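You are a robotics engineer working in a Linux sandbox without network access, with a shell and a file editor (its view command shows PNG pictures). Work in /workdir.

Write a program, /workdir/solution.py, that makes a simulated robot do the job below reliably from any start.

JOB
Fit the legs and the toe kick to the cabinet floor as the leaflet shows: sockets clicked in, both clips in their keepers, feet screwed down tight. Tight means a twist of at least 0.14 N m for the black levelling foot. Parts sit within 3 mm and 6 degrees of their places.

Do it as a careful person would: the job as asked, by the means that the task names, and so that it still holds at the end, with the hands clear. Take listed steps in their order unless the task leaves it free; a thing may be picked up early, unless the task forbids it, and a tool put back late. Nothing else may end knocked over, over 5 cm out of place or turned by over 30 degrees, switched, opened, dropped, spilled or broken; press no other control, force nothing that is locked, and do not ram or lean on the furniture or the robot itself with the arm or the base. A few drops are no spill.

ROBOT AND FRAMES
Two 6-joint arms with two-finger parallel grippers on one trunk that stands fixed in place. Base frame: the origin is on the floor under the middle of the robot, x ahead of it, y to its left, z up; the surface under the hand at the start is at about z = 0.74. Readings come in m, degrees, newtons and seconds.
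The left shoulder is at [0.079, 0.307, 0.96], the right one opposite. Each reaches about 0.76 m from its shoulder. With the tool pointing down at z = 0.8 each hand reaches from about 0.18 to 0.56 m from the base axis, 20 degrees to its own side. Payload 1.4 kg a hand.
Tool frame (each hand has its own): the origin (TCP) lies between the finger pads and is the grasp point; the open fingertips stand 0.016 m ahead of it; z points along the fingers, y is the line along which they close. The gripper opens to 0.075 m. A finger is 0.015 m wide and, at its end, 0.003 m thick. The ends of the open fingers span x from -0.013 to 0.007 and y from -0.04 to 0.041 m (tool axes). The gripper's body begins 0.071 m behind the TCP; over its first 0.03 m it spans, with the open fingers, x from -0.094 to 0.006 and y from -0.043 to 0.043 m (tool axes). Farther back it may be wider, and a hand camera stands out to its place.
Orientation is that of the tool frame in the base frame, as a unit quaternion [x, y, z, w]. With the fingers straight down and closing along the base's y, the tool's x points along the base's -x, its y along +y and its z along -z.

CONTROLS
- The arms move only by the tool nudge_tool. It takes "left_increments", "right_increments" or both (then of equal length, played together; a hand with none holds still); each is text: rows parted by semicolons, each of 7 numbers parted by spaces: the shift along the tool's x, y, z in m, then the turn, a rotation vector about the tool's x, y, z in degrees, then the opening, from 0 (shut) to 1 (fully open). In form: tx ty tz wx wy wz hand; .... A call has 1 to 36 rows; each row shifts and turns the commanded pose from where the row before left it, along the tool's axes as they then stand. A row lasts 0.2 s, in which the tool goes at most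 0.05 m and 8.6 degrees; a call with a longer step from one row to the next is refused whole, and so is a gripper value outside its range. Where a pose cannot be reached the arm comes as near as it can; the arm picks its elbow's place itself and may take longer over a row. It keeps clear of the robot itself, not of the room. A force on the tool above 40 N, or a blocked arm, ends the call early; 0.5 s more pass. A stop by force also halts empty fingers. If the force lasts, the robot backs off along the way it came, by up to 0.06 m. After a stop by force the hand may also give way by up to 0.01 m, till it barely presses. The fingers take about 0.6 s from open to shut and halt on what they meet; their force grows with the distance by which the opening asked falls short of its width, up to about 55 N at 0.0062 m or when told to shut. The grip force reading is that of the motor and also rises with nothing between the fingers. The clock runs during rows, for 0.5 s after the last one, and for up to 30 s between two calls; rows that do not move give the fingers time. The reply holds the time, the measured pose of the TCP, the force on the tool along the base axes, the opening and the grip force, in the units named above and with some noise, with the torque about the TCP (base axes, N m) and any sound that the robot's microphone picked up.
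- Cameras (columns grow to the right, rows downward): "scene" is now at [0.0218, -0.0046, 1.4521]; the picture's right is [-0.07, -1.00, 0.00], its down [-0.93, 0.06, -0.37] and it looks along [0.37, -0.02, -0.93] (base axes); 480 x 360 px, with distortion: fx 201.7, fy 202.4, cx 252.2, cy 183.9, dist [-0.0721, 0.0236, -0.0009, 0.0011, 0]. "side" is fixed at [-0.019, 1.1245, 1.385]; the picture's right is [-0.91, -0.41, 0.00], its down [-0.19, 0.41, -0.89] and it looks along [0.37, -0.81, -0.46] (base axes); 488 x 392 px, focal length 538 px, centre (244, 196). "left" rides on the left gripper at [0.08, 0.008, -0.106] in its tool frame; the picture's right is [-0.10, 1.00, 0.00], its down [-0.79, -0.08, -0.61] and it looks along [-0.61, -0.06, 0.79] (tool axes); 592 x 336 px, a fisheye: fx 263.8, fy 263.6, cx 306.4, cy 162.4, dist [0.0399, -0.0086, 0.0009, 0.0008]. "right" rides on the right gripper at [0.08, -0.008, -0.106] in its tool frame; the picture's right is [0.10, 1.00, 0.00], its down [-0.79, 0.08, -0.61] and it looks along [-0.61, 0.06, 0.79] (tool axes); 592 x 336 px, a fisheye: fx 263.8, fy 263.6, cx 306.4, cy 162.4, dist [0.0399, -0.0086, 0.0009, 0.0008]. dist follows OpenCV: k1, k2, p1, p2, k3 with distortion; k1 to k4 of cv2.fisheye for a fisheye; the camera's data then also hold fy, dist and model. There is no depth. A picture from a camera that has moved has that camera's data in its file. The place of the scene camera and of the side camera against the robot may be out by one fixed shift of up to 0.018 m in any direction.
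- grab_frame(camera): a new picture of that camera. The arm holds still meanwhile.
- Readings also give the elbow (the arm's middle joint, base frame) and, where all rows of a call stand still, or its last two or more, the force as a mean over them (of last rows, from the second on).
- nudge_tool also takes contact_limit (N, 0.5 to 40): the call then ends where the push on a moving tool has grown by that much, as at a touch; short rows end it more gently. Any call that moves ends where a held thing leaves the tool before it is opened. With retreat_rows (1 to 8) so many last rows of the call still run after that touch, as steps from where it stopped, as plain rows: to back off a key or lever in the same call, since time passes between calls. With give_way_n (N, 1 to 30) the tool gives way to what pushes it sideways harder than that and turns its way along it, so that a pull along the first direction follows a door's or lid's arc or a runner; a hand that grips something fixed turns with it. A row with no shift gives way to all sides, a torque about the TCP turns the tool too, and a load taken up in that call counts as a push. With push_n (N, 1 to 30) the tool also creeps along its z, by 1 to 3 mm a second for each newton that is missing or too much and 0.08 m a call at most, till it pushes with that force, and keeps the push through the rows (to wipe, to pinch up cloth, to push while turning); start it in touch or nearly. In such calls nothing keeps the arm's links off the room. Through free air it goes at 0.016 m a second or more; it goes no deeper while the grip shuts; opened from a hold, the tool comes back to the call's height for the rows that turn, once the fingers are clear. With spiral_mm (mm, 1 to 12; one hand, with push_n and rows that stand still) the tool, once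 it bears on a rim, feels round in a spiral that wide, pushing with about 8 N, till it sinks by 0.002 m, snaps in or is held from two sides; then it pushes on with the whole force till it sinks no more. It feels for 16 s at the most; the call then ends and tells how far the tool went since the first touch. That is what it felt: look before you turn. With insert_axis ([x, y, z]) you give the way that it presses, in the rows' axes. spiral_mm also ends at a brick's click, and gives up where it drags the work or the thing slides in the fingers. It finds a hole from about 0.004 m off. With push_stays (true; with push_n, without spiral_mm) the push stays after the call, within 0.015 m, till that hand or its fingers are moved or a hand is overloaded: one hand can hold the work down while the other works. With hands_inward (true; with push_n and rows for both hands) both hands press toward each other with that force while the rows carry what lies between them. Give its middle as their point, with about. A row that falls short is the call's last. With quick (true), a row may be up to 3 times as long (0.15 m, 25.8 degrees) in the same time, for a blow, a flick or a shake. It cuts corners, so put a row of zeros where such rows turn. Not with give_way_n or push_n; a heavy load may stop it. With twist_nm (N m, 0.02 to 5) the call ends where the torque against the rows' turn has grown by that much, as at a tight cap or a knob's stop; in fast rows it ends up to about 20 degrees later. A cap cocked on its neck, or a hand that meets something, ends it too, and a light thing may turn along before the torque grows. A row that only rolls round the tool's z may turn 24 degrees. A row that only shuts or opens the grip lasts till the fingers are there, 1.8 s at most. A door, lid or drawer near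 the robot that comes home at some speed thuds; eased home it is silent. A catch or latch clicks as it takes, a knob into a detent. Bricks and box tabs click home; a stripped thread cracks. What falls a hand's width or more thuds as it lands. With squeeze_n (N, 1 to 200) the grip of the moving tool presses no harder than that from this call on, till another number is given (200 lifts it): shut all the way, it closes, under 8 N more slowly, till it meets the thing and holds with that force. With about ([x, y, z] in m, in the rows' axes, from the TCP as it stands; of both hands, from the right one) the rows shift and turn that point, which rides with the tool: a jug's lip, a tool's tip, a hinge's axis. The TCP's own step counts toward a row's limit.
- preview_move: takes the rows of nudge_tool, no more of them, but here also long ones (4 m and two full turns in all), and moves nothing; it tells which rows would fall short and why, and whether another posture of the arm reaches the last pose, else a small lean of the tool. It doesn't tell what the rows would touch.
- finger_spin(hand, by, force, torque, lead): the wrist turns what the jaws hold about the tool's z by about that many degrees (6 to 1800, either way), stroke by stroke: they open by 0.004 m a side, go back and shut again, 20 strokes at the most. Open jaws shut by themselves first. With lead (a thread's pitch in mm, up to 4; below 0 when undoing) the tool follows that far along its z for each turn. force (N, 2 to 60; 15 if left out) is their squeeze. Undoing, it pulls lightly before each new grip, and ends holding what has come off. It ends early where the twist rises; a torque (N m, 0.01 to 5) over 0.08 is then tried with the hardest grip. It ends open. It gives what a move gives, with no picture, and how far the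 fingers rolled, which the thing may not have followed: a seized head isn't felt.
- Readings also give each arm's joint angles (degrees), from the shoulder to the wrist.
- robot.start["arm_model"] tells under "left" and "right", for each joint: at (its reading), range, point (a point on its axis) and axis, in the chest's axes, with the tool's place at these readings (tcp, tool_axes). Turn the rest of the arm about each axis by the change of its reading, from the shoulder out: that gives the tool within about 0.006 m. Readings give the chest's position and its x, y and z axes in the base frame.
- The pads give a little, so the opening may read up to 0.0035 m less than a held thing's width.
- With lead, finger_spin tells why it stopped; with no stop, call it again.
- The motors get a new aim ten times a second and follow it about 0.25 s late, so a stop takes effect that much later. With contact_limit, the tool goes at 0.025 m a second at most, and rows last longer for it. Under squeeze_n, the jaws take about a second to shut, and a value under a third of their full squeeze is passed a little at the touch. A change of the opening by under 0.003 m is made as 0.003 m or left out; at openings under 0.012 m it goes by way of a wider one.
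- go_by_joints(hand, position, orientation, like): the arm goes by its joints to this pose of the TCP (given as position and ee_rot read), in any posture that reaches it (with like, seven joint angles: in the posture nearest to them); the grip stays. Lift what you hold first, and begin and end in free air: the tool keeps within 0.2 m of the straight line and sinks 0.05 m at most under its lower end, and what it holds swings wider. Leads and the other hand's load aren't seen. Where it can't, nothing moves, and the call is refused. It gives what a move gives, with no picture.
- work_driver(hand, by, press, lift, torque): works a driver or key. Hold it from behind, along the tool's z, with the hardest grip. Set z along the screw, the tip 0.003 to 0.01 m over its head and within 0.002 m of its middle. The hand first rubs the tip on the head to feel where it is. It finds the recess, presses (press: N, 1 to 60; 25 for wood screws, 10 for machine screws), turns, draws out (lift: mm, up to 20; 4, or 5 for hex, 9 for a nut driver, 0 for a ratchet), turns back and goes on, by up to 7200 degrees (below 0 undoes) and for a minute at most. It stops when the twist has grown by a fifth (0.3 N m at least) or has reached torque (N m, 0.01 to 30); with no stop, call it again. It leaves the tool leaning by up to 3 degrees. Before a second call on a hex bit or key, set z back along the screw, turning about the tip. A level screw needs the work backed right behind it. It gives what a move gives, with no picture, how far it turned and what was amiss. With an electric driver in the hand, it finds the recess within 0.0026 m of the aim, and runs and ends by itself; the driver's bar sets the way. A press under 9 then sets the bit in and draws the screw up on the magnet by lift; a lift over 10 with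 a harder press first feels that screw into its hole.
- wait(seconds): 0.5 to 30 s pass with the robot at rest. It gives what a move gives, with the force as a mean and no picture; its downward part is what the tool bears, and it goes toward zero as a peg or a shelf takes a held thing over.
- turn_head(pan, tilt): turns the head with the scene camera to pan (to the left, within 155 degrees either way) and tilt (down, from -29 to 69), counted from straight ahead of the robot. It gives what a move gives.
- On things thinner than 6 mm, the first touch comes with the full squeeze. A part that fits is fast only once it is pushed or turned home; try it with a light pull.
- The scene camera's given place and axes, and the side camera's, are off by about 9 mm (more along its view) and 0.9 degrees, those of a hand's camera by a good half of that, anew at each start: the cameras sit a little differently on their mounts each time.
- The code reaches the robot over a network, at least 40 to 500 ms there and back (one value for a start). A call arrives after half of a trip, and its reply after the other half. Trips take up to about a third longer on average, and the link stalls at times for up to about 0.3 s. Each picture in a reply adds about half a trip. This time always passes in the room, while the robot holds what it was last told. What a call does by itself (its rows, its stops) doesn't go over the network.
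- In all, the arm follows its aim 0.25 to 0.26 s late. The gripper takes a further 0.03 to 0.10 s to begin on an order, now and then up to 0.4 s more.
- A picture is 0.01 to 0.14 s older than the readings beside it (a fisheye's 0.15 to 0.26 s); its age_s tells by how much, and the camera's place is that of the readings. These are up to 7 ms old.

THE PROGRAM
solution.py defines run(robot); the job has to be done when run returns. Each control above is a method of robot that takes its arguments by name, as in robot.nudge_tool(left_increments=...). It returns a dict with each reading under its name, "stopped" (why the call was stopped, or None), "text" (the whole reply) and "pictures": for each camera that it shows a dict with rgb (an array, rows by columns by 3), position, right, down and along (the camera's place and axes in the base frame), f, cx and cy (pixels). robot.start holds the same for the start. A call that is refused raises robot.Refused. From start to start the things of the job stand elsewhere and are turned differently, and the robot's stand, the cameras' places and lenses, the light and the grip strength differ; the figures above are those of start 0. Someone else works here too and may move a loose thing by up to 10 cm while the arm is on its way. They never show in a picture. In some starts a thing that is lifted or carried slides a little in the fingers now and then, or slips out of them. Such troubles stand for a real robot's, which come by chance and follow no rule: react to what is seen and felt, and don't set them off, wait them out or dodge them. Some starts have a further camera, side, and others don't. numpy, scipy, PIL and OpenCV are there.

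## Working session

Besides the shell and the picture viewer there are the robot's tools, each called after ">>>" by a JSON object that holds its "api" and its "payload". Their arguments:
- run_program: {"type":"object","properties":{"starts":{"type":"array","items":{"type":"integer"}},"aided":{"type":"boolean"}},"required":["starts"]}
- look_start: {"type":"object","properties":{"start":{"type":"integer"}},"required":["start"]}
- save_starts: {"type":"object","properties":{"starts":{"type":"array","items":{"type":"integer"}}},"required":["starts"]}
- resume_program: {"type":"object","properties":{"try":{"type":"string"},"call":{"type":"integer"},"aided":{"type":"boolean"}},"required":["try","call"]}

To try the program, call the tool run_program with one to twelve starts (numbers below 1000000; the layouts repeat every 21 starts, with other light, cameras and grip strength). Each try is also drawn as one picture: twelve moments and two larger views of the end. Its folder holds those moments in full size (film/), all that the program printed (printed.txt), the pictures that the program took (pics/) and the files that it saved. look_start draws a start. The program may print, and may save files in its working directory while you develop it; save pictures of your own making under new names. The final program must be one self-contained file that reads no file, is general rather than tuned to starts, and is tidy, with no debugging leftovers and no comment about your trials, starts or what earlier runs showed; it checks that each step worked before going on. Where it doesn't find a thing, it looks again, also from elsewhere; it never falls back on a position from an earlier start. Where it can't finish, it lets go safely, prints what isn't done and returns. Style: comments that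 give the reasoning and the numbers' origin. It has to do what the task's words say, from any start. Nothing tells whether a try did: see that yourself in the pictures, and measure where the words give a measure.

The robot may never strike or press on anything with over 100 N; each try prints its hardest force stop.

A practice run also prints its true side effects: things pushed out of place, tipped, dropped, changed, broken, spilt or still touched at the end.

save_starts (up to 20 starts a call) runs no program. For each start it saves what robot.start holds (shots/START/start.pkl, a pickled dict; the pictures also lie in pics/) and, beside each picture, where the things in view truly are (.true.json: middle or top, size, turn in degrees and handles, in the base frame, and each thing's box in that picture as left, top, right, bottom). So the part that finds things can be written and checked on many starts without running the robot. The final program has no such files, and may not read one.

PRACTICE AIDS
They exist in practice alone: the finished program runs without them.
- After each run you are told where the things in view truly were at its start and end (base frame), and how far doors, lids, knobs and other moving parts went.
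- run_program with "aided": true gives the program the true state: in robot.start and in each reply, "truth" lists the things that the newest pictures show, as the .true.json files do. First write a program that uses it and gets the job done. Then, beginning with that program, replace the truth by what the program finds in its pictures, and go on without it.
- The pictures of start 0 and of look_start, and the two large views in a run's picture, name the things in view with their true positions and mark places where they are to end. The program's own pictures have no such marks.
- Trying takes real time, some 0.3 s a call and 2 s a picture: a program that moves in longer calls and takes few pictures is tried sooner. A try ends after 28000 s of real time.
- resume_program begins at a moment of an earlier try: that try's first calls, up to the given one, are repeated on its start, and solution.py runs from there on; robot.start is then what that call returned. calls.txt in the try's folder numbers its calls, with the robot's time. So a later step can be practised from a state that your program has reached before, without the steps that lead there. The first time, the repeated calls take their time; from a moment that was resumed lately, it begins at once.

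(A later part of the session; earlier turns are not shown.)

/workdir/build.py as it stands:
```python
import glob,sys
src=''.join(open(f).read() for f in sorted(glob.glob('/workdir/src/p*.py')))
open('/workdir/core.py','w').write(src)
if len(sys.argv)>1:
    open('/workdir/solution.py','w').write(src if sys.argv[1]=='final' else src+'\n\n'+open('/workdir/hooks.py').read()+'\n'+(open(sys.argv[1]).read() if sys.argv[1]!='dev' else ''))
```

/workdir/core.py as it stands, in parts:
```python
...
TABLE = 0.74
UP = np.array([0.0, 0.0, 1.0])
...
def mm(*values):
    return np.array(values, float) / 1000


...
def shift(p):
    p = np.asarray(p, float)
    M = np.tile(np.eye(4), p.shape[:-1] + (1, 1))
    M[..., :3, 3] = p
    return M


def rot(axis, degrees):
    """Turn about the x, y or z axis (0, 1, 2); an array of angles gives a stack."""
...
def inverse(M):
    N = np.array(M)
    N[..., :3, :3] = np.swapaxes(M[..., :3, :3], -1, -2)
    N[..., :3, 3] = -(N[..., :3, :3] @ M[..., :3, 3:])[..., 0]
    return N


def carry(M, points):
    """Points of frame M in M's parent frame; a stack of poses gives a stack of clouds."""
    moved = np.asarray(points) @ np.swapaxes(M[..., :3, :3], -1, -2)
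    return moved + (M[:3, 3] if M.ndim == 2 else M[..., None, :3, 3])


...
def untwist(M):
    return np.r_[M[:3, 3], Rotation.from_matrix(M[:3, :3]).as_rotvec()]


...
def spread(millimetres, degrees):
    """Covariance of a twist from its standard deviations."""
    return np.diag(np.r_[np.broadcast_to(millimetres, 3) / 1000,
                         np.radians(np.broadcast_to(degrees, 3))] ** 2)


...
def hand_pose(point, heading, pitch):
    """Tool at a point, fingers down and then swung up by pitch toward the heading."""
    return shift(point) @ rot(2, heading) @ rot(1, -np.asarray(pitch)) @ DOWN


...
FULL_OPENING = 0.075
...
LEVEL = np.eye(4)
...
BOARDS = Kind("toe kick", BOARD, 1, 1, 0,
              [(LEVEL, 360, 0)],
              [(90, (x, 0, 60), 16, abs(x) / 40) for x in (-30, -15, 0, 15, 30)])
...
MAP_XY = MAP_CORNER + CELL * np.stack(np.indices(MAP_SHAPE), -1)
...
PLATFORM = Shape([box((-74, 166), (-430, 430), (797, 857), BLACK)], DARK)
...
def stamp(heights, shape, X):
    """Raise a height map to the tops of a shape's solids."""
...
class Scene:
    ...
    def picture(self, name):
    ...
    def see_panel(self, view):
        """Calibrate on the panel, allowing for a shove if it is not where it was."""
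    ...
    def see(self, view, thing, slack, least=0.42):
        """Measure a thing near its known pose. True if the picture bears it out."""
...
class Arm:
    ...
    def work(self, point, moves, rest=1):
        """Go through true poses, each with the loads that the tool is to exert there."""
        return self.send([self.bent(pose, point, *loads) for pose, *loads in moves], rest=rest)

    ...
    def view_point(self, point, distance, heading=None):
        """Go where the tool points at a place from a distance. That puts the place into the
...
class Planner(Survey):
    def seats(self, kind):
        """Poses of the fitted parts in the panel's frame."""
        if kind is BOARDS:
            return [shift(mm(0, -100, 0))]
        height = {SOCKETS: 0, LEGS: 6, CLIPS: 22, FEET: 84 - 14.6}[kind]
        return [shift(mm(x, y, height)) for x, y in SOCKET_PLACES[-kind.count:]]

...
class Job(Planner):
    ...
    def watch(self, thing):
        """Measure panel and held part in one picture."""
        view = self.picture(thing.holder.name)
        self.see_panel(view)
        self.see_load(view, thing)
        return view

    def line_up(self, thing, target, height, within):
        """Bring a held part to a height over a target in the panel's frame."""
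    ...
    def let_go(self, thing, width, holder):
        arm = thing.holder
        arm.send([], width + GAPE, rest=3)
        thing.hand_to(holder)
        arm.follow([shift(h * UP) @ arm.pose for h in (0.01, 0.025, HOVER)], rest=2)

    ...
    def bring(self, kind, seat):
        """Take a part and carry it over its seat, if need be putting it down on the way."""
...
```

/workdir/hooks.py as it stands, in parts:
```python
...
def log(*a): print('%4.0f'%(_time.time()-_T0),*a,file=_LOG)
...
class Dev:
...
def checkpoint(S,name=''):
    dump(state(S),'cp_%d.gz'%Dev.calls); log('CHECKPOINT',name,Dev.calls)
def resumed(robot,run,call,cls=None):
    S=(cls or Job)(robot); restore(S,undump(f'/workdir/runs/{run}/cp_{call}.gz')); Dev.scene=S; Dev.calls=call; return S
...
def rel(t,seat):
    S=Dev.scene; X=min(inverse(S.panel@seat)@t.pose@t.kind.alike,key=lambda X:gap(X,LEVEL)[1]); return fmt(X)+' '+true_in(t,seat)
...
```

```bash
cd /workdir && cat src/p6_arm.py src/p7_survey.py src/p8_plan.py
```

```text
# -------------------------------------------------------------------------------------- arms

# N m per radian, from the joints' deflection under known loads.
STIFFNESS = np.array([330, 330, 370, 13.5, 13, 8])


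class Arm:
    """One arm. Aim is the pose last commanded and read_pose the one that the motors tell;
    pose is where the tool truly is, as far as the calibration knows."""

    def __init__(self, name, scene):
        self.name, self.side, self.scene = name, SIDES[name], scene
        self.read(scene.robot.start)
        self.aim, self.opening, self.lead = self.read_pose, FULL_OPENING, np.zeros(6)

    def read(self, reply):
        def value(key):
            return np.array(reply[f"{self.name}_{key}"], float)

        self.read_pose = shift(value("position"))
        self.read_pose[:3, :3] = Rotation.from_quat(value("ee_rot")).as_matrix()
        q, s = value("joint angles"), self.side
        self.joints = np.array([-s * q[0], q[1], q[3], q[4], s * (q[5] - 90), s * q[6]])
        self.width, self.force = float(value("gripper_width")), value("force")

    @property
    def pose(self):
        return self.scene.calibration.correction(self.name, self.joints) @ self.read_pose

    def joints_at(self, M):
        """The joint readings at which the tool truly is at M."""
        calibration = self.scene.calibration
        return joints_for(self.side, inverse(calibration.base(self.name)) @ M) - calibration.offsets(self.name)

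    def pose_at(self, q):
        calibration = self.scene.calibration
        return calibration.base(self.name) @ tool_at(self.side, q + calibration.offsets(self.name))

    def call(self, control, **arguments):
        reply = getattr(self.scene.robot, control)(**arguments)
        for arm in self.scene.arms.values():
            arm.read(reply)
        return reply

    def send(self, aims, opening=None, rest=0, **options):
        """Command these poses in turn, then some rows of rest. The reply's "short" tells
        whether the call ended early."""
        self.opening = self.opening if opening is None else min(opening, FULL_OPENING)
        steps, last = [], self.aim
        for aim in aims:
            distance, angle = gap(last, aim)
            # A row may go 0.05 m and 8.6 degrees.
            for pose in between(last, aim, 1 + int(max(distance / 0.04, angle / 8))):
                steps.append(untwist(inverse(last) @ pose))
                last = pose
        steps += [np.zeros(6)] * rest
        for k in range(0, len(steps), 36):
            rows = "; ".join("%.5f %.5f %.5f %.3f %.3f %.3f %.4f"
                             % (*d[:3], *np.degrees(d[3:]), self.opening / FULL_OPENING)
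                             for d in steps[k:k + 36])
            reply = self.call("nudge_tool", **{self.name + "_increments": rows}, **options)
            reply["short"] = bool(reply["stopped"]) or "out of reach" in reply["text"]
            if reply["short"]:
                last = self.read_pose
                break
        self.aim = last
        return reply

    def as_read(self, M):
        return inverse(self.scene.calibration.correction(self.name, self.joints_at(M))) @ M

    def follow(self, poses, opening=None, rest=1):
        """Go through true poses in free air."""
        reply = self.send([self.as_read(M) for M in poses], opening, rest)
        if reply["short"]:
            raise Trouble(f"the {self.name} arm was stopped on its way: {reply['stopped'] or 'out of reach'}")

    def off(self, goal, point):
        """What is missing to a goal: the shift of a point of the tool, and the turn (base axes)."""
        pose = self.pose
        return np.r_[carry(goal, point) - carry(pose, point), untwist(goal @ inverse(pose))[3:]]

    def nudged(self, motion, point):
        """The aim after such a motion."""
        centre = carry(self.aim, point)
        return shift(centre) @ twist(motion) @ shift(-centre) @ self.aim

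    def settle(self, goal, point=PAD, within=0.001, degrees=1.0, tries=6):
        """Friction leaves the tool millimetres from its aim: move the aim until it is there."""
        for _ in range(tries):
            off = self.off(goal, point)
            if norm(off[:2]) < within and abs(off[2]) < 0.0015 and np.degrees(norm(off[3:])) < degrees:
                return True
            if self.send([self.nudged(off, point)], rest=1)["short"]:
                break
        return False

    def anchor(self, pose):
        """Note how far the aim has to lead, against friction and weight, to be at this true pose."""
        self.lead = joints_for(self.side, self.aim) - self.joints_at(pose)

    def bent(self, pose, point, force, torque=(0, 0, 0)):
        """The aim at which the soft joints, held at a true pose, exert a force at a point of the
        tool and a torque (base axes)."""
        q = self.joints_at(pose)
        bend = jacobian(self.side, q, point).T @ np.r_[force, torque] / STIFFNESS
        return tool_at(self.side, q + self.lead + np.degrees(bend))

    def work(self, point, moves, rest=1):
        """Go through true poses, each with the loads that the tool is to exert there."""
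        return self.send([self.bent(pose, point, *loads) for pose, *loads in moves], rest=rest)

    # -- finding a way

    @property
    def load(self):
        return next((thing for thing in self.scene.things if thing.holder is self), None)

    def points(self, opening):
        """Points of the hand and of what it holds, in the tool frame."""
        if self.load is None:
            return hand_points(opening)
        return np.vstack([hand_points(self.width), carry(self.load.X, self.load.kind.points)])

    def route(self, goal, opening):
        """A way up and out of the present pose, across by the joints, and down to the goal."""
        obstacles = Obstacles(self.scene.heights())
        points = np.vstack([self.points(opening), self.points(self.opening)])

        def ways_out(M):
            outward = unit((M[:3, 3] - shoulder(self.side)) * [1, 1, 0])
            for up, out in itertools.product((0, 0.025, 0.05, 0.08, 0.12, 0.17, 0.23),
                                             (0, -0.04, -0.09, -0.15, 0.04, 0.09)):
                way = np.array(between(M, shift(up * UP + out * outward) @ M, 6 if up or out else 1))
                q = self.joints_at(way)
                # Straight up nothing can be in the way.
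                if joint_room(q).min() > min(1, joint_room(self.joints_at(M)) - 0.01) and (
                        not out or obstacles.level(carry(way, points), 0.004).min() >= 2):
                    yield up + 1.5 * abs(out), list(way), q[-1]

        pairs = sorted(itertools.product(ways_out(self.pose), list(ways_out(goal))),
                       key=lambda pair: pair[0][0] + pair[1][0])
        for margin, level in ((0.025, 5), (0.012, 3)):
            for (_, up, first), (_, down, last) in pairs:
                across = self.pose_at(np.linspace(first, last, 3 + int(np.abs(last - first).max() / 2)))
                if obstacles.level(carry(across, points), margin).min() >= level:
                    return thinned([self.pose, *up, *across, *down[::-1], goal])
        raise Trouble(f"no free way for the {self.name} hand")

    def travel(self, goal, opening=None):
        """Go to a pose in free air; the other arm gets out of the way first."""
        for other in self.scene.arms.values():
            if other is not self and gap(goal, self.home)[0] > 0.01:
                other.park()
        opening = self.opening if opening is None else opening
        self.follow(self.route(goal, opening), opening, rest=2)

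    @property
    def home(self):
        """Beside the robot, out of the head camera's view of the table."""
        return hand_pose((0.16, 0.52 * self.side, 1.0), 60 * self.side, 0)

    def park(self):
        if gap(self.pose, self.home)[0] > 0.04:
            self.travel(self.home)

    def view_point(self, point, distance, heading=None):
        """Go where the tool points at a place from a distance. That puts the place into the
        half of the picture that the fingers leave free."""
        headings, pitches, nearer = (a.ravel() for a in np.meshgrid(
            np.arange(-180, 180, 15), np.arange(-20, 61, 10), (0, 0.05, 0.1, 0.16)))
        poses = hand_pose(point, headings, pitches) @ shift(np.outer(distance + nearer, -UP))
        q = self.joints_at(poses)
        cost = (pitches / 40) ** 2 + 12 * nearer + np.abs(q[:, 4]) / 60 + (
            np.abs(q[:, 5]) / 200 if heading is None else np.abs(q[:, 5] - heading) / 15)
        fit = np.flatnonzero(joint_room(q) > 6)
        fit = fit[Obstacles(self.scene.heights()).level(carry(poses[fit], self.points(FULL_OPENING)), 0.03) == 5]
        if not len(fit):
            raise Trouble(f"the {self.name} camera cannot get a view")
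        self.travel(poses[fit[cost[fit].argmin()]], None if self.load else FULL_OPENING)


def thinned(poses):
    """As few of the poses as keep the steps within a row's length; corners stay."""
    kept = [poses[0]]
    for before, pose, after in zip(poses, poses[1:], poses[2:]):
        distance, angle = gap(kept[-1], after)
        so_far, on = pose[:3, 3] - kept[-1][:3, 3], after[:3, 3] - pose[:3, 3]
        if distance > 0.035 or angle > 7.5 or (min(norm(so_far), norm(on)) > 0.001
                                               and unit(so_far) @ unit(on) < 0.8):
            kept.append(pose)
    return kept[1:] + [poses[-1]]


# ------------------------------------------------------------------------------------ survey

class Survey(Scene):
    """The scene together with the arms that go and look at it."""

    def __init__(self, robot):
        super().__init__(robot)
        self.arms = {name: Arm(name, self) for name in SIDES}

    def look(self, arm):
        view = self.picture(arm.name)
        self.see_panel(view)
        self.review(view)
        return view

    def overview(self):
        for arm in self.arms.values():
            arm.park()
        return self.picture("scene")

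    def begin(self):
        # The hands start well above the table and go outward and back from there.
        for arm in self.arms.values():
            ends = joints_for(arm.side, np.array([arm.aim, arm.home]))
            arm.follow(thinned(tool_at(arm.side, np.linspace(*ends, 30))))
        self.robot.turn_head(pan=0, tilt=62)
        view = self.picture("scene")
        self.see_platform(view)
        self.map_mat(view)
        self.find_panel(view)
        self.map_fixtures(view)
        for arm in self.arms.values():
            self.calibrate(arm)
        # Now that the hands have placed the panel, the head's picture can be placed by it.
        view.pose = self.calibration.camera(view)
        self.map_mat(view)
        self.find(view, (BOARDS,), 2)
        self.find(view, SMALL_KINDS, 2)
        self.map_fixtures(view)
        for arm in reversed(self.arms.values()):
            self.inspect(arm)

    def calibrate(self, arm):
        """Views of the panel with the wrist turned three ways sort out the joints' errors."""
        for roll in (0, 70, -70):
            arm.view_point(self.panel[:3, 3] + mm(-30, 60 * arm.side, 0), 0.19, roll)
            view = self.picture(arm.name)
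            self.see_fingers(view)
            self.see_panel(view)

    def inspect(self, arm):
        """Take a closer look at what only the head has seen on this arm's side."""
        for _ in range(8):
            rough = [t for t in self.loose() if t.seen_from > 0.6 and t.kind is not BOARDS
                     and t.middle[1] * arm.side > 0]
            if not rough:
                return
            thing = min(rough, key=lambda t: norm(t.middle - arm.pose[:3, 3]))
            near = [t.middle for t in rough if norm(t.middle - thing.middle) < 0.16]
            arm.view_point(np.mean(near, 0), 0.16)
            self.look(arm)
            if thing in self.things:
                thing.seen_from = 0.59


# ---------------------------------------------------------------------------------- planning

HOVER = 0.05
# By how much the fingers stand wider than the part as they come and go.
GAPE = 0.014
# The cost of keeping none, one, ... all of the clearances from the things around.
CROWDING = np.array([np.inf, 5, 1.6, 0.6, 0.2, 0])


class Access:
    """For a part at a pose: what each grasp (columns) costs each arm (rows), and its tool pose."""

    def __init__(self, arms, kind, pose, obstacles, lift=HOVER):
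        self.pose = pose
        tools = pose @ kind.alike[:, None] @ kind.grasps
        lean = 180 - tilt(tools)
        costs = np.full((len(arms),) + lean.shape, np.inf)
        for cost, arm in zip(costs, arms):
            near = np.nonzero(lean < 62)
            q = arm.joints_at(tools[near])
            room = np.minimum(joint_room(q), joint_room(arm.joints_at(shift(lift * UP) @ tools[near])))
            # The wrist is soft, so a leaning tool presses badly; at the end of a range it
            # cannot correct its place.
            value = (lean[near] / 30) ** 2 + 6 / np.maximum(room, 1) + (q[:, 5] / 200) ** 2
            for width in np.unique(kind.widths):
                k = np.flatnonzero((room > 2) & (kind.widths[near[1]] == width))
                chosen = near[0][k], near[1][k]
                level = obstacles.level(carry(tools[chosen], hand_points(width + GAPE)), 0.001)
                cost[chosen] = value[k] + CROWDING[level]
        self.costs = costs.min(1)
        self.tools = tools[costs.argmin(1), np.arange(len(kind.grasps))]


class Move:
    """One pick and place: the tool's poses at both ends, and where the part is to be."""

    def __init__(self, arms, thing, start, target, costs):
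        self.index = np.unravel_index(costs.argmin(), costs.shape)
        self.thing, self.arm, self.cost = thing, arms[self.index[0]], costs[self.index]
        self.pick, self.place, self.target = start.tools[self.index], target.tools[self.index], target.pose
        self.width = thing.kind.widths[self.index[1]]
        self.final = False


class Planner(Survey):
    def seats(self, kind):
        """Poses of the fitted parts in the panel's frame."""
        if kind is BOARDS:
            return [shift(mm(0, -100, 0))]
        height = {SOCKETS: 0, LEGS: 6, CLIPS: 22, FEET: 84 - 14.6}[kind]
        return [shift(mm(x, y, height)) for x, y in SOCKET_PLACES[-kind.count:]]

    def spots(self, thing, heights):
        """Free, level places where a part can be put down to be taken in another way."""
        kind, found = thing.kind, []
        floor = np.where(self.mat, heights, 9).astype(np.float32)
        points = grid((200, 640), (-480, 480), (0, 0), 20)
        for R in rot(2, np.arange(0, 360 / len(kind.alike), 15 if kind is BOARDS else 45)):
            R, taken = R @ kind.rests[0][0], []
            outline = carry(R, kind.points)[::3]
            around = np.vstack([outline + step for step in grid((-14, 14), (-14, 14), (0, 0), 14)])
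            under = floor[cells(points[:, None] + around)]
            # The middle of the table first, as both hands reach it.
            for k in sorted(np.flatnonzero(np.ptp(under, axis=1) < 0.002),
                            key=lambda k: norm(points[k] - [0.38, 0, 0])):
                if under[k].max() < self.support(points[k]) + 0.002 and len(taken) < 14 \
                        and all(norm(points[k] - p) > 0.085 for p in taken):
                    taken.append(points[k])
                    found.append(shift(points[k] + self.support(points[k]) * UP) @ R)
        return found

    def plan(self, kind, seat):
        """The first move of the cheapest way to bring one of the loose parts to its seat."""
        arms = list(self.arms.values())
        goal = Access(arms, kind, seat, Obstacles(self.heights()), kind.stroke + 0.025)
        to_go = 2 * goal.costs + np.where(kind.costs > 1, np.inf, kind.costs)
        if not np.isfinite(to_go).any():
            raise Trouble(f"no hand reaches the seat of the {kind.name}")
        starts, moves = {}, []
        for thing in self.loose(kind):
            # A part that is measured as sunk into the table shows that the table is that much lower.
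            sunk = max(0, TABLE - carry(thing.pose, kind.shape.points)[:, 2].min())
            start = starts[thing] = Access(arms, kind, thing.pose, Obstacles(self.heights([thing]) - sunk))
            # A hand that already hovers over a part keeps to its plan unless another is far better.
            for costs, tools, arm in zip(start.costs, start.tools, arms):
                costs += np.minimum(norm((shift(HOVER * UP) @ tools - arm.pose)[:, :3].reshape(-1, 12)
                                         * np.tile([1, 1, 1, 10], 3)), 1)
            moves.append(Move(arms, thing, start, goal, start.costs + to_go))
            moves[-1].final = True
        if moves and min(move.cost for move in moves) < to_go.min() + 5:
            return min(moves, key=lambda move: move.cost)

        # Putting a part down on the way costs 4; twice is the most that is planned for.
        for thing, start in starts.items():
            if not np.isfinite(start.costs).any():
                continue
            heights = self.heights([thing])
            obstacles = Obstacles(heights)
            stages = [Access(arms, kind, X, obstacles) for X in self.spots(thing, heights)]
            onward = to_go
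            for _ in range(2):
                values = [stage.costs + kind.costs + 4 + (stage.costs + onward).min() for stage in stages]
                onward = np.min([to_go, *values], 0)
            moves += [Move(arms, thing, start, stage, start.costs + value) for stage, value in zip(stages, values)]
            if min(move.cost for move in moves) < to_go.min() + 10:
                break
        if not moves or not np.isfinite(min(move.cost for move in moves)):
            raise Trouble(f"no {kind.name} can be taken")
        return min(moves, key=lambda move: move.cost)
```

```bash
cd /workdir && cat src/p9_job.py; cat e3.py; cat ed.py g.sh rv.py tp.py
```

```text
# --------------------------------------------------------------------------------------- job

class Job(Planner):
    def approach(self, kind, seat):
        """Hover, look and plan anew, until a picture from right above bears the plan out."""
        view = None
        for _ in range(8):
            move = self.plan(kind, self.panel @ seat)
            hover = shift(HOVER * UP) @ move.pick
            distance, angle = gap(move.arm.pose, hover)
            if view is not None and move.thing.seen_in is view and distance < 0.02 and angle < 20:
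                return move
            move.arm.travel(hover, FULL_OPENING)
            view = self.look(move.arm)
        raise Trouble(f"no good view of a {kind.name}")

    def grasp(self, move):
        arm, thing = move.arm, move.thing
        obstacles = Obstacles(self.heights([thing]))
        openings = np.minimum(move.width + GAPE * np.array([1.5, 1]), FULL_OPENING)
        levels = [min(3, obstacles.level(carry(move.pick[None], hand_points(w)), -0.002)[0]) for w in openings]
        arm.follow([shift(h * UP) @ move.pick for h in (HOVER, 0.025)], openings[np.argmax(levels)])
        arm.settle(shift(0.01 * UP) @ move.pick, tries=1)
        arm.settle(move.pick, within=0.0015, degrees=1.5, tries=4)
        arm.send([], 0, rest=2)
        if abs(arm.width - move.width + 0.0015) > 0.005:
            raise Trouble(f"the fingers closed to {arm.width:.3f} m on the {thing.kind.name}")
        # The pads centre the part and square it up, but leave it free to turn about their line.
        thing.holder, thing.X = arm, inverse(move.pick) @ thing.pose
        thing.cov = spread_in(spread((2, 0.7, 2), (2, 5, 3)), shift(-PAD) @ thing.X)
        arm.follow([shift(h * UP) @ arm.pose for h in (0.01, 0.025, HOVER)], rest=0)

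    def see_load(self, view, thing):
        for slack in (spread((0.7, 0.3, 0.7), (0.5, 2, 0.5)), spread((4, 1, 4), (3, 12, 3))):
            if self.see(view, thing, spread_in(slack, shift(-PAD) @ thing.X)):
                return
        raise Trouble(f"the {thing.kind.name} is not in the fingers as it should be")

    def holding_at(self, thing, target):
        """The tool's pose, near its present one, that brings its load to a target."""
        tools = target @ thing.kind.alike @ inverse(thing.X)
        return min(tools, key=lambda M: gap(M, thing.holder.pose)[1])

    def watch(self, thing):
        """Measure panel and held part in one picture."""
        view = self.picture(thing.holder.name)
        self.see_panel(view)
        self.see_load(view, thing)
        return view

    def line_up(self, thing, target, height, within):
        """Bring a held part to a height over a target in the panel's frame."""
        arm = thing.holder
        self.watch(thing)
        goal = self.holding_at(thing, self.panel @ target)
        arm.settle(shift(height * UP) @ goal, thing.tip, within, tries=5)
        arm.anchor(shift(height * UP) @ goal)
        return goal

    def enter(self, thing, seat, stir):
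        """Get a part's tip into the mouth of its seat, and some way in."""
        arm, stroke = thing.holder, thing.kind.stroke
        self.line_up(thing, seat, stroke + 0.007, 0.002)
        for offset in mm((0, 0, 0), (0, 0, 0), (0, 1.5, 0), (0, -1.5, 0), (1.5, 0, 0), (-1.5, 0, 0)):
            goal = self.line_up(thing, seat @ shift(offset), stroke + 0.0025, 0.0008)

            def at(depth):
                return shift((stroke - depth) * UP) @ goal

            k = np.arange(28)
            down, side = np.interp(k, (0, 17, 27), (7, 2, 7)), np.interp(k, (0, 6, 21, 27), (0.4, 1, 0.9, 0.3)) * stir
            circling = [(at(0), (s * np.cos(a), s * np.sin(a), -f)) for a, s, f in zip(np.radians(60) * k, side, down)]
            arm.work(thing.tip, [(at(0), 0 * UP), (at(0.0015), 0 * UP)] + circling * (stir > 0)
                     + [(at(depth), -3 * UP) for depth in (0.003, 0.006, 0.009)])
            if -arm.off(at(0.009), thing.tip)[2] < 0.003:
                return goal
            arm.work(thing.tip, [(at(depth), 0 * UP) for depth in (0, -0.003, -0.006)])
        raise Trouble(f"the {thing.kind.name} does not find its seat")

    def push_home(self, thing, goal, force):
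        """Press ever harder, up to a force. True as soon as a snap is heard."""
        arm, depth = thing.holder, thing.kind.stroke - 0.009
        moves = [(shift(h * UP) @ goal, -3 * UP) for h in np.linspace(depth, 0, 2 + int(depth / 0.006))]
        reached, heard = 3, False
        for asked in range(18, 55, 6):
            reply = arm.work(thing.tip, moves + [(goal, -f * UP) for f in np.arange(reached, asked + 1, 3)])
            moves, reached, heard = [], asked, "snap" in reply["text"]
            if heard or reply["short"] or arm.force[2] > force:
                break
        arm.work(thing.tip, [(goal, -f * UP) for f in np.linspace(reached, 2, 5)])
        return heard

    def let_go(self, thing, width, holder):
        arm = thing.holder
        arm.send([], width + GAPE, rest=3)
        thing.hand_to(holder)
        arm.follow([shift(h * UP) @ arm.pose for h in (0.01, 0.025, HOVER)], rest=2)

    def set_down(self, move):
        arm, thing = move.arm, move.thing
        self.watch(thing)
        goal = self.holding_at(thing, move.target)
        arm.settle(shift(0.005 * UP) @ goal, thing.tip, 0.003, 2, tries=2)
        arm.anchor(shift(0.005 * UP) @ goal)
        arm.work(thing.tip, [(shift(h * UP) @ goal, 0 * UP) for h in (0.002, -0.001)])
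        self.let_go(thing, move.width, None)

    def bring(self, kind, seat):
        """Take a part and carry it over its seat, if need be putting it down on the way."""
        for _ in range(4):
            move = self.approach(kind, seat)
            self.grasp(move)
            move.arm.travel(shift((kind.stroke * move.final + 0.025) * UP) @ move.place)
            if move.final:
                return move
            self.set_down(move)
        raise Trouble(f"the {kind.name} cannot be brought to its seat")
@guarded
def run(robot):
    S=resumed(robot,'019_start8',278); A=S.arms['left']
    t=[t for t in S.things if t.kind is LEGS and t.holder is S.calibration and t.middle[1]>0 and t.middle[0]>0.42][0]
    acc=Access([A],LEGS,t.pose,Obstacles(S.heights([t]))); m=Move([A],t,acc,acc,acc.costs)
    A.travel(shift(HOVER*UP)@m.pick,FULL_OPENING); S.look(A)
    A.settle(shift(0.01*UP)@m.pick,tries=2); A.settle(m.pick,tries=3); A.send([],0,rest=2); A.anchor(A.pose); P=A.pose; t.hand_to(A)
    for h in (0.003,0.006,0.009,0.005,0,-0.002): A.work(PAD,[(shift(h*UP)@P,0*UP)])
    S.let_go(t,0.032,S.calibration)
    seat=S.seats(BOARDS)[0]
    m=S.bring(BOARDS,seat); A,t=m.arm,m.thing; log('>> width',A.width); checkpoint(S)
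    S.line_up(t,seat,0.008,0.002); goal=S.line_up(t,seat,0.003,0.001); S.watch(t)
    A.work(t.tip,[(shift(h*UP)@goal,0*UP) for h in (0.001,-0.002)]); S.watch(t)
    S.let_go(t,m.width,S.calibration)
    v=S.picture(A.name); S.see_panel(v); S.see(v,t,spread(2,1)); log('>> let go',rel(t,seat)); checkpoint(S)
    for x in (-130,130):
        p=carry(S.panel,mm(x,-90,30)); A=S.arms['left' if p[1]>0 else 'right']
        for d,h in ((0.09,0),(0.09,90),(0.09,-90)):
            A.view_point(p,d,h); v=S.picture(A.name); S.see_panel(v); S.see(v,t,spread(2,1)); log('>> view',Dev.pics,'q%.2f'%Dev.last.quality,rel(t,seat))
import glob
def sub(a,b,n=1):
    fs=[f for f in glob.glob('/workdir/src/p*.py') if a in open(f).read()]
    assert len(fs)==1,(fs,a)
    s=open(fs[0]).read(); assert n==0 or s.count(a)==n,(s.count(a),a); open(fs[0],'w').write(s.replace(a,b))
def cut(a,b,new):
    """replace from the start of a up to (not including) b"""
    fs=[f for f in glob.glob('/workdir/src/p*.py') if a in open(f).read()]
    assert len(fs)==1,(fs,a)
    s=open(fs[0]).read(); i=s.index(a); j=len(s) if b is None else s.index(b,i+1); open(fs[0],'w').write(s[:i]+new+s[j:])
#!/bin/bash
# g.sh [run] [pattern]: marked lines of the newest (or given) run
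r=${1:-$(ls runs | sort | tail -1)}
for d in runs/$r*; do echo "== $d"; grep -E "${2:->>|call [0-9]+ [nfw]|Trace|Error|Trouble|CHECK}" $d/log.txt | sed 's/  */ /g; s/\[ /[/g; s/ \]/]/g' | cut -c1-${W:-200} | tail -${N:-150}; done
# replay helper: scene + view of picture n of a run
import sys,os,glob
os.environ['OMP_NUM_THREADS']='1'
from mont import mont
_src=open('/workdir/core.py').read(); _h=open('/workdir/hooks.py').read()
_h=_h.replace("_LOG=open('log.txt','w',buffering=1)","import sys; _LOG=sys.stdout").replace("_ST=int(_os.getcwd().split('start')[-1].split('_')[0])","_ST=0")
_h=_h.replace("@wrap(Scene,'picture')\n","")
exec(compile(_src,'core.py','exec')); exec(compile(_h,'hooks.py','exec'))
class Fake:
    start={f'{n}_{k}':v for n in SIDES for k,v in(('position',[0,0,0]),('ee_rot',[0,0,0,1]),('joint angles',[0]*7),('gripper_width',0),('force',[0]*3))}
    def grab_frame(s,camera): return {'pictures':{camera:s.pic}}
def rdir(run): return glob.glob(f'/workdir/runs/{run}*')[0] if not os.path.isdir(f'/workdir/runs/{run}') else f'/workdir/runs/{run}'
def replay(run,n,cls=None):
    d=undump(rdir(run)+'/v%03d.gz'%n); f=Fake(); f.pic=d['pic']; S=(cls or globals().get("Job",Planner))(f); restore(S,d['state'])
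    if os.path.exists(rdir(run)+'/survey.gz'):
        s=undump(rdir(run)+'/survey.gz'); S.mat,S.fixed=s['mat'],s['fixed']
    S.calibration.moved=lambda *a:None
    Dev.truth=d['truth']; Dev.scene=S
    return S,S.picture(d['name'])
def label(im,t): cv2.putText(im,str(t),(4,16),0,0.55,(0,255,255),2); return im
if __name__=='__main__':
    run=sys.argv[1]; ims=[]; s=float(os.environ.get('S',1.3)); raw=os.environ.get('RAW')
    for n in sys.argv[2:]:
        S,v=replay(run,int(n))
        if not raw and v.name in SIDES:
            log=lambda *a:None
            S.see_panel(v)
            for t in S.things:
                if t.holder is S.arms[v.name]: S.see(v,t,spread(2,3))
        im=draw(v,[] if raw=='2' else S.bodies(v),s)
        if os.environ.get('CROP'):
            x,y,w,h=[int(float(a)*s) for a in os.environ['CROP'].split(',')]; im=np.ascontiguousarray(im[y:y+h,x:x+w])
        ims.append(label(im,n))
    cv2.imwrite('/workdir/tmp/a.png',mont(ims,int(os.environ.get('C',2))))
from rv import *
import time
def hp(M,arm):
    q=arm.joints_at(M); return 'lean%.0f room%.0f roll%.0f'%(180-tilt(M),joint_room(q),q[5])
for run in sys.argv[1:]:
    S=Planner(Fake()); restore(S,undump(rdir(run)+'/survey.gz')); print('=====',run,S.panel[:2,3]*1000,yaw(S.panel))
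    for a in S.arms.values(): a.joints=joints_for(a.side,a.home); a.read_pose=a.home
    for kind in (SOCKETS,LEGS,BOARDS,CLIPS,FEET):
        for seat in sorted(S.seats(kind),key=lambda X:-(S.panel@X)[0,3]):
            out=[];t0=time.time()
            for _ in range(4):
                try: m=S.plan(kind,S.panel@seat)
                except Trouble as e:
                    out.append('FAIL '+str(e))
                    if S.loose(kind): t=S.loose(kind)[0]; out.append(str(t.middle*1000)); t.put(S.panel@seat); t.hand_to(S.calibration)
                    break
                out.append('%s c%.1f w%d %s -> %s%s'%(m.arm.name[0],m.cost,kind.costs[m.index[1]],hp(m.pick,m.arm),hp(m.place,m.arm),'' if m.final else ' at %s'%np.round(m.target[:2,3]*100).astype(int)))
                m.thing.put(m.target)
                if m.final: m.thing.hand_to(S.calibration); break
            if len(out)>1 or m.cost>8 or os.environ.get('V'): print(kind.name,np.round((S.panel@seat)[:2,3]*100).astype(int),' | '.join(out),'%.1fs'%(time.time()-t0))
```

```bash
cd /workdir && ls tmp pics start0/pics | head -80; ls runs; cat runs/020*/log.txt | tail -20 | cut -c1-200
```

```text
pics:

start0/pics:
000_left.json
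000_left.png
000_right.json
000_right.png
000_scene.json
000_scene.png
000_side.json
000_side.png

tmp:
a.png
b.png
b1.pkl
b3.pkl
c.png
c1.pkl
cal.pkl
col.pkl
d.png
h_0.png
h_12.png
h_14.png
h_2.png
h_5.png
m0.png
m1.png
parts.pkl
003_start0
004_start0
005_start0
006_start3
007_start0
007_start14
007_start3
008_start14
008_start2
009_start3
009_start5
009_start8
010_start2
010_start3
011_start0
011_start12
011_start14
011_start2
011_start5
012_start3
012_start8
013_start8
014_start8
015_start8
016_start8
017_start8
018_start8
019_start3
019_start8
020_start8
 311 Traceback (most recent call last):
  File "solution.py", line 1823, in run
    try: f(Spy(robot))
         ~^^^^^^^^^^^^
  File "solution.py", line 1867, in run
    m=S.bring(BOARDS,seat); A,t=m.arm,m.thing; log('>> width',A.width); checkpoint(S)
  File "solution.py", line 1732, in bring
    move = self.approach(kind, seat)
  File "solution.py", line 1629, in approach
    move = self.plan(kind, self.panel @ seat)
  File "solution.py", line 1799, in <lambda>
    old=getattr(cls,name); setattr(cls,name,lambda *a,**k:g(old,*a,**k))
                                                          ~^^^^^^^^^^^^
  File "solution.py", line 1831, in _
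    t0=_time.time(); m=old(S,kind,seat); hp=lambda M:'lean%.0f room%.0f roll%.0f'%(180-tilt(M),joint_room(m.arm.joints_at(M)),m.arm.joints_at(M)[5])
                       ~~~^^^^^^^^^^^^^
  File "solution.py", line 1618, in plan
    raise Trouble(f"no {kind.name} can be taken")
<run_path>.Trouble: no toe kick can be taken
```

View /workdir/start0/pics/000_side.png

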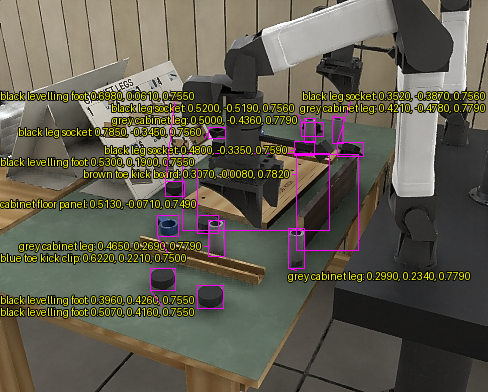

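```bash
cd /workdir && cat runs/020*/log.txt | grep -E ">>" | cut -c1-220; cat > e3.py <<'EOF'
@guarded
def run(robot):
    S=resumed(robot,'019_start8',278)
    m=(MAP_XY[...,0]<0.26)&(S.fixed>0.79); S.fixed[m]=TABLE; stamp(S.fixed,PLATFORM,LEVEL)
    seat=S.seats(BOARDS)[0]
    m=S.bring(BOARDS,seat); A,t=m.arm,m.thing; log('>> width',A.width); checkpoint(S)
    S.line_up(t,seat,0.008,0.002); goal=S.line_up(t,seat,0.003,0.001); S.watch(t)
    A.work(t.tip,[(shift(h*UP)@goal,0*UP) for h in (0.001,-0.002)]); S.watch(t)
    S.let_go(t,m.width,S.calibration)
    v=S.picture(A.name); S.see_panel(v); S.see(v,t,spread(2,1)); log('>> let go',rel(t,seat)); checkpoint(S)
    for x in (-130,130):
        p=carry(S.panel,mm(x,-90,30)); A=S.arms['left' if p[1]>0 else 'right']
        for d,h in ((0.09,0),(0.09,90),(0.09,-90)):
            A.view_point(p,d,h); v=S.picture(A.name); S.see_panel(v); S.see(v,t,spread(2,1)); log('>> view',Dev.pics,'q%.2f'%Dev.last.quality,rel(t,seat))
EOF
python3 build.py e3.py
```

```text
 304 >>   work 285 [-0.7  0.6  1.1] [0.2 0.2 0.3] F [-2.2  0.4 -1.7] T [-0.04, 0.02, 0.04] w30.7
 305 >>   work 286 [-0.8  0.9  2.7] [0.1 0.2 0.3] F [-0.7  0.3 -2. ] T [-0.06, 0.0, 0.03] w30.7
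 306 >>   work 287 [-1.3  1.   5. ] [0.2 0.2 0.3] F [ 0.4 -0.7 -2.8] T [-0.04, -0.02, 0.04] w30.7
 308 >>   work 288 [-2.3  0.3  4.2] [0.1 0.3 0.3] F [ 0.4 -1.1 -0.5] T [-0.03, 0.0, 0.05] w30.7
 309 >>   work 289 [-2.1  0.6  2.1] [0.2 0.3 0.2] F [ 0.8 -1.1  1.2] T [0.01, 0.05, 0.06] w30.7
 310 >>   work 290 [-1.5  0.5  0.4] [0.3 0.2 0.2] F [-0.1 -1.4  0.2] T [-0.02, 0.04, 0.02] w30.7
    m=S.bring(BOARDS,seat); A,t=m.arm,m.thing; log('>> width',A.width); checkpoint(S)
```

>>> {"api": "resume_program", "payload": {"try": "019_start8", "call": 278, "aided": true}}

```text
start 8: the program ran to its end; ended at 572 s after 4 calls; force stops 0; side effects: none; picture: runs/021_start8/film.png
truly, at the start (base frame, m): cabinet floor panel middle [0.403, 0.046, 0.749], turned -87.0 degrees; grey cabinet leg middle [0.653, 0.304, 0.779], turned 82.0 degrees; grey cabinet leg middle [0.483, 0.287, 0.779], turned 0.0 degrees; grey cabinet leg middle [0.315, -0.308, 0.779], turned -42.0 degrees; grey cabinet leg middle [0.583, -0.434, 0.779], turned -74.0 degrees; blue toe kick clip middle [0.476, 0.552, 0.75], turned -121.0 degrees; blue toe kick clip middle [0.653, -0.281, 0.75], turned -158.0 degrees; brown toe kick board middle [0.207, 0.035, 0.782], turned 92.0 degrees; black leg socket middle [0.344, -0.399, 0.756], turned -43.0 degrees; black levelling foot middle [0.408, 0.413, 0.76], turned -31.0 degrees; black leg socket middle [0.38, -0.235, 0.759], turned -90.0 degrees; black levelling foot middle [0.565, 0.298, 0.755], turned 109.0 degrees; black leg socket middle [0.235, -0.357, 0.756], turned -167.0 degrees; black levelling foot middle [0.293, 0.301, 0.755], turned -144.0 degrees; black leg socket middle [0.493, -0.409, 0.756], turned 3.0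 degrees; black levelling foot middle [0.581, 0.148, 0.755], turned 26.0 degrees
truly, at the end (base frame, m): cabinet floor panel middle [0.403, 0.046, 0.749], turned -87.0 degrees; grey cabinet leg middle [0.352, 0.174, 0.803], turned 3.0 degrees; grey cabinet leg middle [0.477, 0.179, 0.803], turned 3.0 degrees; grey cabinet leg middle [0.489, -0.081, 0.803], turned 2.0 degrees; grey cabinet leg middle [0.364, -0.087, 0.803], turned 93.0 degrees; blue toe kick clip middle [0.476, 0.552, 0.75], turned -121.0 degrees; blue toe kick clip middle [0.653, -0.281, 0.75], turned -158.0 degrees; brown toe kick board middle [0.207, 0.035, 0.782], turned 92.0 degrees; black leg socket middle [0.476, 0.179, 0.764], turned -87.0 degrees; black levelling foot middle [0.408, 0.413, 0.76], turned -31.0 degrees; black leg socket middle [0.489, -0.08, 0.764], turned -87.0 degrees; black levelling foot middle [0.565, 0.298, 0.755], turned 109.0 degrees; black leg socket middle [0.352, 0.173, 0.764], turned 93.0 degrees; black levelling foot middle [0.293, 0.301, 0.755], turned -144.0 degrees; black leg socket middle [0.364, -0.086, 0.764], turned 93.0 degrees; black levelling foot middle [0.581, 0.148, 0.755], turned 26.0 degrees
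^^^^^^^^^^^^^^^^^^^^^^^^^^^^^^^^^^^^^^^^^^^^^^^^^^^^^^^^^^^^^^^^^^^^^^^^^^^^^^^^^^
  File "solution.py", line 1338, in follow
    raise Trouble(f"the {self.name} arm was stopped on its way: {reply['stopped'] or 'out of reach'}")
<run_path>.Trouble: the right arm was stopped on its way: out of reach
```

```bash
cd /workdir && cat runs/021*/log.txt | cut -c1-500; cat runs/021*/calls.txt | tail -5 | cut -c1-600
```

```text
   1 plan toe kick [207  38 780] right c7.8 g88 w0.0 lean1 room32 roll24 -> lean0 room13 roll53 [ 240 -200  740] STAGE 1.2s
   8 picture 1 right call 281
   8   learn panel_in q0.75 s0.74 n219 [ 0.6 -1.1 -0.2] [-0.  -0.  -0.1] off [ 0.1  0.7  0.4  0.6 -2.4 -0.8] panel err [ 0.3 -3.2 -0.2] -0.8
   8   see True q0.80 s0.79 n495 c0.94 [-2.  -0.4  4.2] [ 1.1  1.  -0.1] toe kick [1 2 3] y-0 t2/0 d0.24
  10 plan toe kick [208  37 785] right c6.5 g88 w0.0 lean2 room31 roll24 -> lean0 room13 roll53 [ 240 -200  740] STAGE 1.2s
  10   call 282 nudge_tool {} right hand out of reach, approached as far as the arm can: row 2 (row 2: the arm would meet the robot's body; short by 0.003 m and 0.0 degrees)
  10 Traceback (most recent call last):
  File "solution.py", line 1834, in run
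    try: f(Spy(robot))
         ~^^^^^^^^^^^^
  File "solution.py", line 1873, in run
    m=S.bring(BOARDS,seat); A,t=m.arm,m.thing; log('>> width',A.width); checkpoint(S)
  File "solution.py", line 1744, in bring
    self.grasp(move)
    ~~~~~~~~~~^^^^^^
  File "solution.py", line 1654, in grasp
    arm.follow([shift(h * UP) @ move.pick for h in (HOVER, 0.025)], openings[np.argmax(levels)])
    ~~~~~~~~~~^^^^^^^^^^^^^^^^^^^^^^^^^^^^^^^^^^^^^^^^^^^^^^^^^^^^^^^^^^^^^^^^^^^^^^^^^^^^^^^^^^
  File "solution.py", line 1338, in follow
    raise Trouble(f"the {self.name} arm was stopped on its way: {reply['stopped'] or 'out of reach'}")
<run_path>.Trouble: the right arm was stopped on its way: out of reach

278 555.1 s grab_frame
279 561.8 s nudge_tool
280 568.6 s nudge_tool
281 568.8 s grab_frame
282 571.7 s nudge_tool
```

View /workdir/runs/021_start8/film.png

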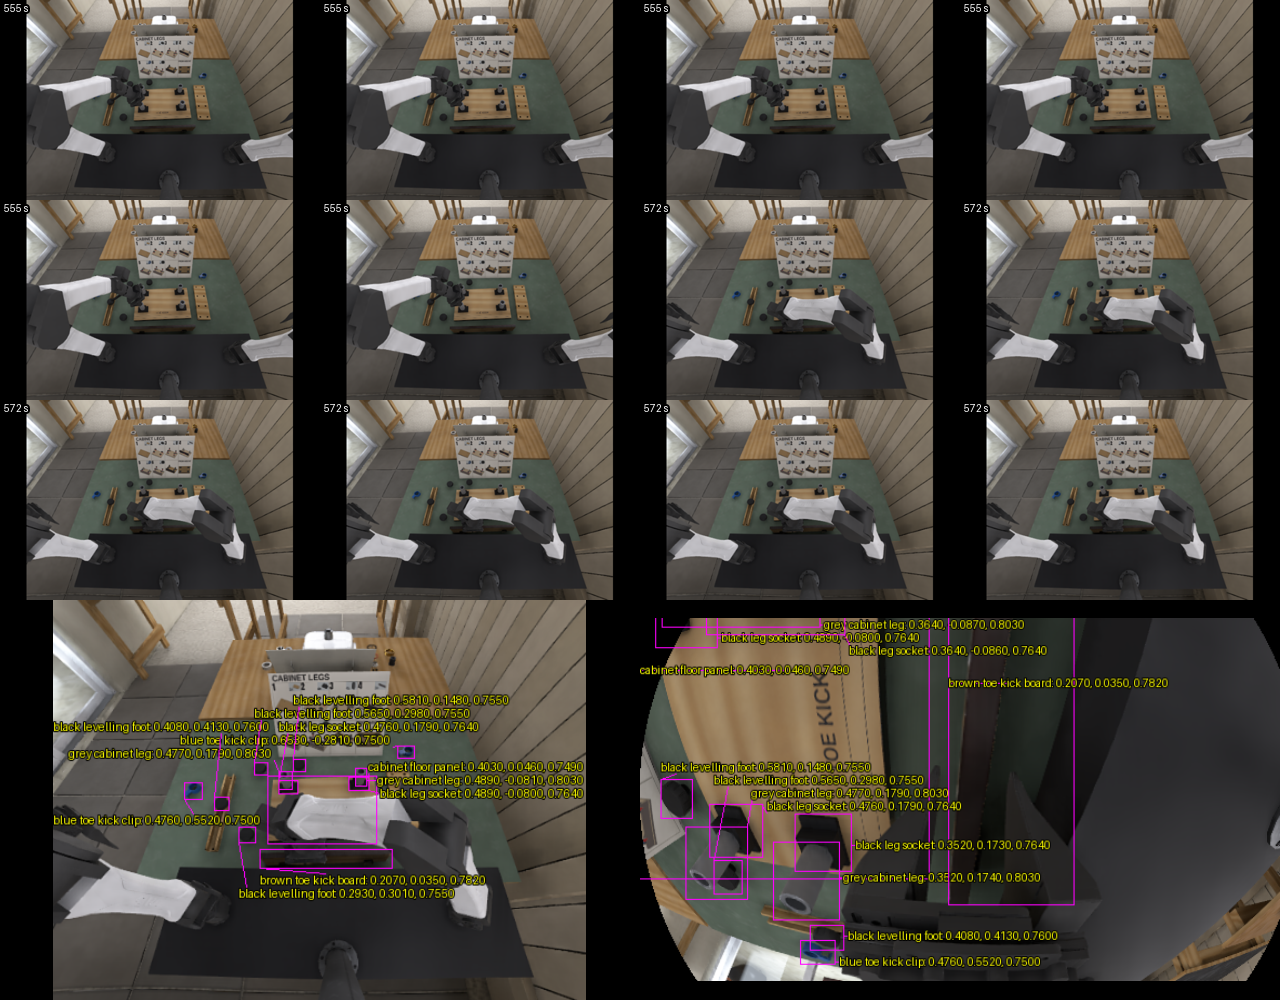

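```bash
cd /workdir && cat > e5.py <<'EOF'
import re
def preview(robot,A,poses,opening):
    last=A.aim; rows=[]
    for M in poses:
        d=untwist(inverse(last)@M); D=inverse(last)@M; last=M
        rows.append("%.5f %.5f %.5f %.3f %.3f %.3f %.4f"%(*d[:3],*np.degrees(d[3:]),opening/FULL_OPENING))
    return robot.r.preview_move(**{A.name+'_increments':'; '.join(rows)})['text']
@guarded
def run(robot):
    S=Job(robot); A=S.arms['right']
    first=True
    for opening in (0.075,0.03,0.0):
        for heading,pitch,lean in ((90,0,0),(90,30,0),(90,0,10),(90,0,20),(0,0,0),(0,20,0),(0,40,0),(45,0,0),(135,0,0)):
            out=[]
            for z in (0.77,0.79,0.81,0.83,0.86,0.88):
                def P(x,z): return shift([x,0.0,z])@rot(1,lean)@hand_pose((0,0,0),heading,pitch)
                t=preview(robot,A,[P(0.36,0.95),P(0.36,z)]+[P(x,z) for x in np.arange(0.32,0.14,-0.01)],opening)
                if first: log(t); first=False
                m=re.findall(r'row (\d+): ([^;]*); short by ([\d.]+) m',t)
                out.append('%.0f%s'%(1000*(0.32-0.01*(int(m[0][0])-3)+float(m[0][2])),'' if 'body' in m[0][1] else '?') if m else 'none')
            log('>>',opening,heading,pitch,lean,out)
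EOF
python3 build.py e5.py
```

```text
(no output)
```

>>> {"api": "run_program", "payload": {"starts": [8], "aided": true}}

```text
start 8: the program ran to its end; ended at 37 s after 162 calls; force stops 0; side effects: none; picture: runs/022_start8/film.png
truly, at the start (base frame, m): cabinet floor panel middle [0.403, 0.046, 0.749], turned -87.0 degrees; grey cabinet leg middle [0.653, 0.304, 0.779], turned 82.0 degrees; grey cabinet leg middle [0.483, 0.287, 0.779], turned 0.0 degrees; grey cabinet leg middle [0.315, -0.308, 0.779], turned -42.0 degrees; grey cabinet leg middle [0.583, -0.434, 0.779], turned -74.0 degrees; blue toe kick clip middle [0.476, 0.552, 0.75], turned -121.0 degrees; blue toe kick clip middle [0.653, -0.281, 0.75], turned -158.0 degrees; brown toe kick board middle [0.207, 0.035, 0.782], turned 92.0 degrees; black leg socket middle [0.344, -0.399, 0.756], turned -43.0 degrees; black levelling foot middle [0.408, 0.413, 0.76], turned -31.0 degrees; black leg socket middle [0.38, -0.235, 0.759], turned -90.0 degrees; black levelling foot middle [0.565, 0.298, 0.755], turned 109.0 degrees; black leg socket middle [0.235, -0.357, 0.756], turned -167.0 degrees; black levelling foot middle [0.293, 0.301, 0.755], turned -144.0 degrees; black leg socket middle [0.493, -0.409, 0.756], turned 3.0 degrees; black levelling foot middle [0.581, 0.148, 0.755], turned 26.0 degrees
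truly, at the end (base frame, m): cabinet floor panel middle [0.403, 0.046, 0.749], turned -87.0 degrees; grey cabinet leg middle [0.653, 0.304, 0.779], turned 82.0 degrees; grey cabinet leg middle [0.483, 0.287, 0.779], turned 0.0 degrees; grey cabinet leg middle [0.315, -0.308, 0.779], turned -42.0 degrees; grey cabinet leg middle [0.583, -0.434, 0.779], turned -74.0 degrees; blue toe kick clip middle [0.476, 0.552, 0.75], turned -121.0 degrees; blue toe kick clip middle [0.653, -0.281, 0.75], turned -158.0 degrees; brown toe kick board middle [0.207, 0.035, 0.782], turned 92.0 degrees; black leg socket middle [0.344, -0.399, 0.756], turned -43.0 degrees; black levelling foot middle [0.408, 0.413, 0.76], turned -31.0 degrees; black leg socket middle [0.38, -0.235, 0.759], turned -90.0 degrees; black levelling foot middle [0.565, 0.298, 0.755], turned 109.0 degrees; black leg socket middle [0.235, -0.357, 0.756], turned -167.0 degrees; black levelling foot middle [0.293, 0.301, 0.755], turned -144.0 degrees; black leg socket middle [0.493, -0.409, 0.756], turned 3.0 degrees; black levelling foot middle [0.581, 0.148, 0.755], turned 26.0 degrees
```

```bash
cd /workdir && cat runs/022*/log.txt | cut -c1-900
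```

```text
   0 right hand would fall short: row 13, 14, 15, 16, 17, 18, 19, 20 (row 13: the arm would meet the robot's body; short by 0.009 m and 0.0 degrees; no clear posture reaches the last pose from here)
   1 >> 0.075 90 0 0 ['229', '229', '224', '216', '208', 'none']
   2 >> 0.075 90 30 0 ['229', '229', '228', '219', '208', 'none']
   3 >> 0.075 90 0 10 ['388?', '388?', '388?', '388?', '388?', '388?']
   5 >> 0.075 90 0 20 ['422?', '422?', '422?', '422?', '422?', '422?']
   6 >> 0.075 0 0 0 ['172', '172', '171', '171', '172', 'none']
   7 >> 0.075 0 20 0 ['304', '284', '188', '180', '170', 'none']
   8 >> 0.075 0 40 0 ['323', '323', '322', '322', '171', 'none']
   9 >> 0.075 45 0 0 ['348?', '348?', '348?', '348?', '348?', '348?']
  10 >> 0.075 135 0 0 ['275', '275', '259', '232', '206', 'none']
  11 >> 0.03 90 0 0 ['229', '229', '224', '216', '208', 'none']
  12 >> 0.03 90 30 0 ['229', '229', '228', '219', '208', 'none']
  13 >> 0.03 90 0 10 ['388?', '388?', '388?', '388?', '388?', '388?']
  14 >> 0.03 90 0 20 ['422?', '422?', '422?', '422?', '422?', '422?']
  15 >> 0.03 0 0 0 ['172', '172', '171', '171', '172', 'none']
  16 >> 0.03 0 20 0 ['304', '284', '188', '180', '170', 'none']
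  17 >> 0.03 0 40 0 ['323', '323', '322', '322', '171', 'none']
  18 >> 0.03 45 0 0 ['348?', '348?', '348?', '348?', '348?', '348?']
  20 >> 0.03 135 0 0 ['275', '275', '259', '232', '206', 'none']
  21 >> 0.0 90 0 0 ['229', '229', '224', '216', '208', 'none']
  22 >> 0.0 90 30 0 ['229', '229', '228', '219', '208', 'none']
  23 >> 0.0 90 0 10 ['388?', '388?', '388?', '388?', '388?', '388?']
  24 >> 0.0 90 0 20 ['422?', '422?', '422?', '422?', '422?', '422?']
  26 >> 0.0 0 0 0 ['172', '172', '171', '171', '172', 'none']
  27 >> 0.0 0 20 0 ['304', '284', '188', '180', '170', 'none']
  28 >> 0.0 0 40 0 ['323', '323', '322', '322', '171', 'none']
  30 >> 0.0 45 0 0 ['348?', '348?', '348?', '348?', '348?', '348?']
  32 >> 0.0 135 0 0 ['275', '275', '259', '232', '206', 'none']
```

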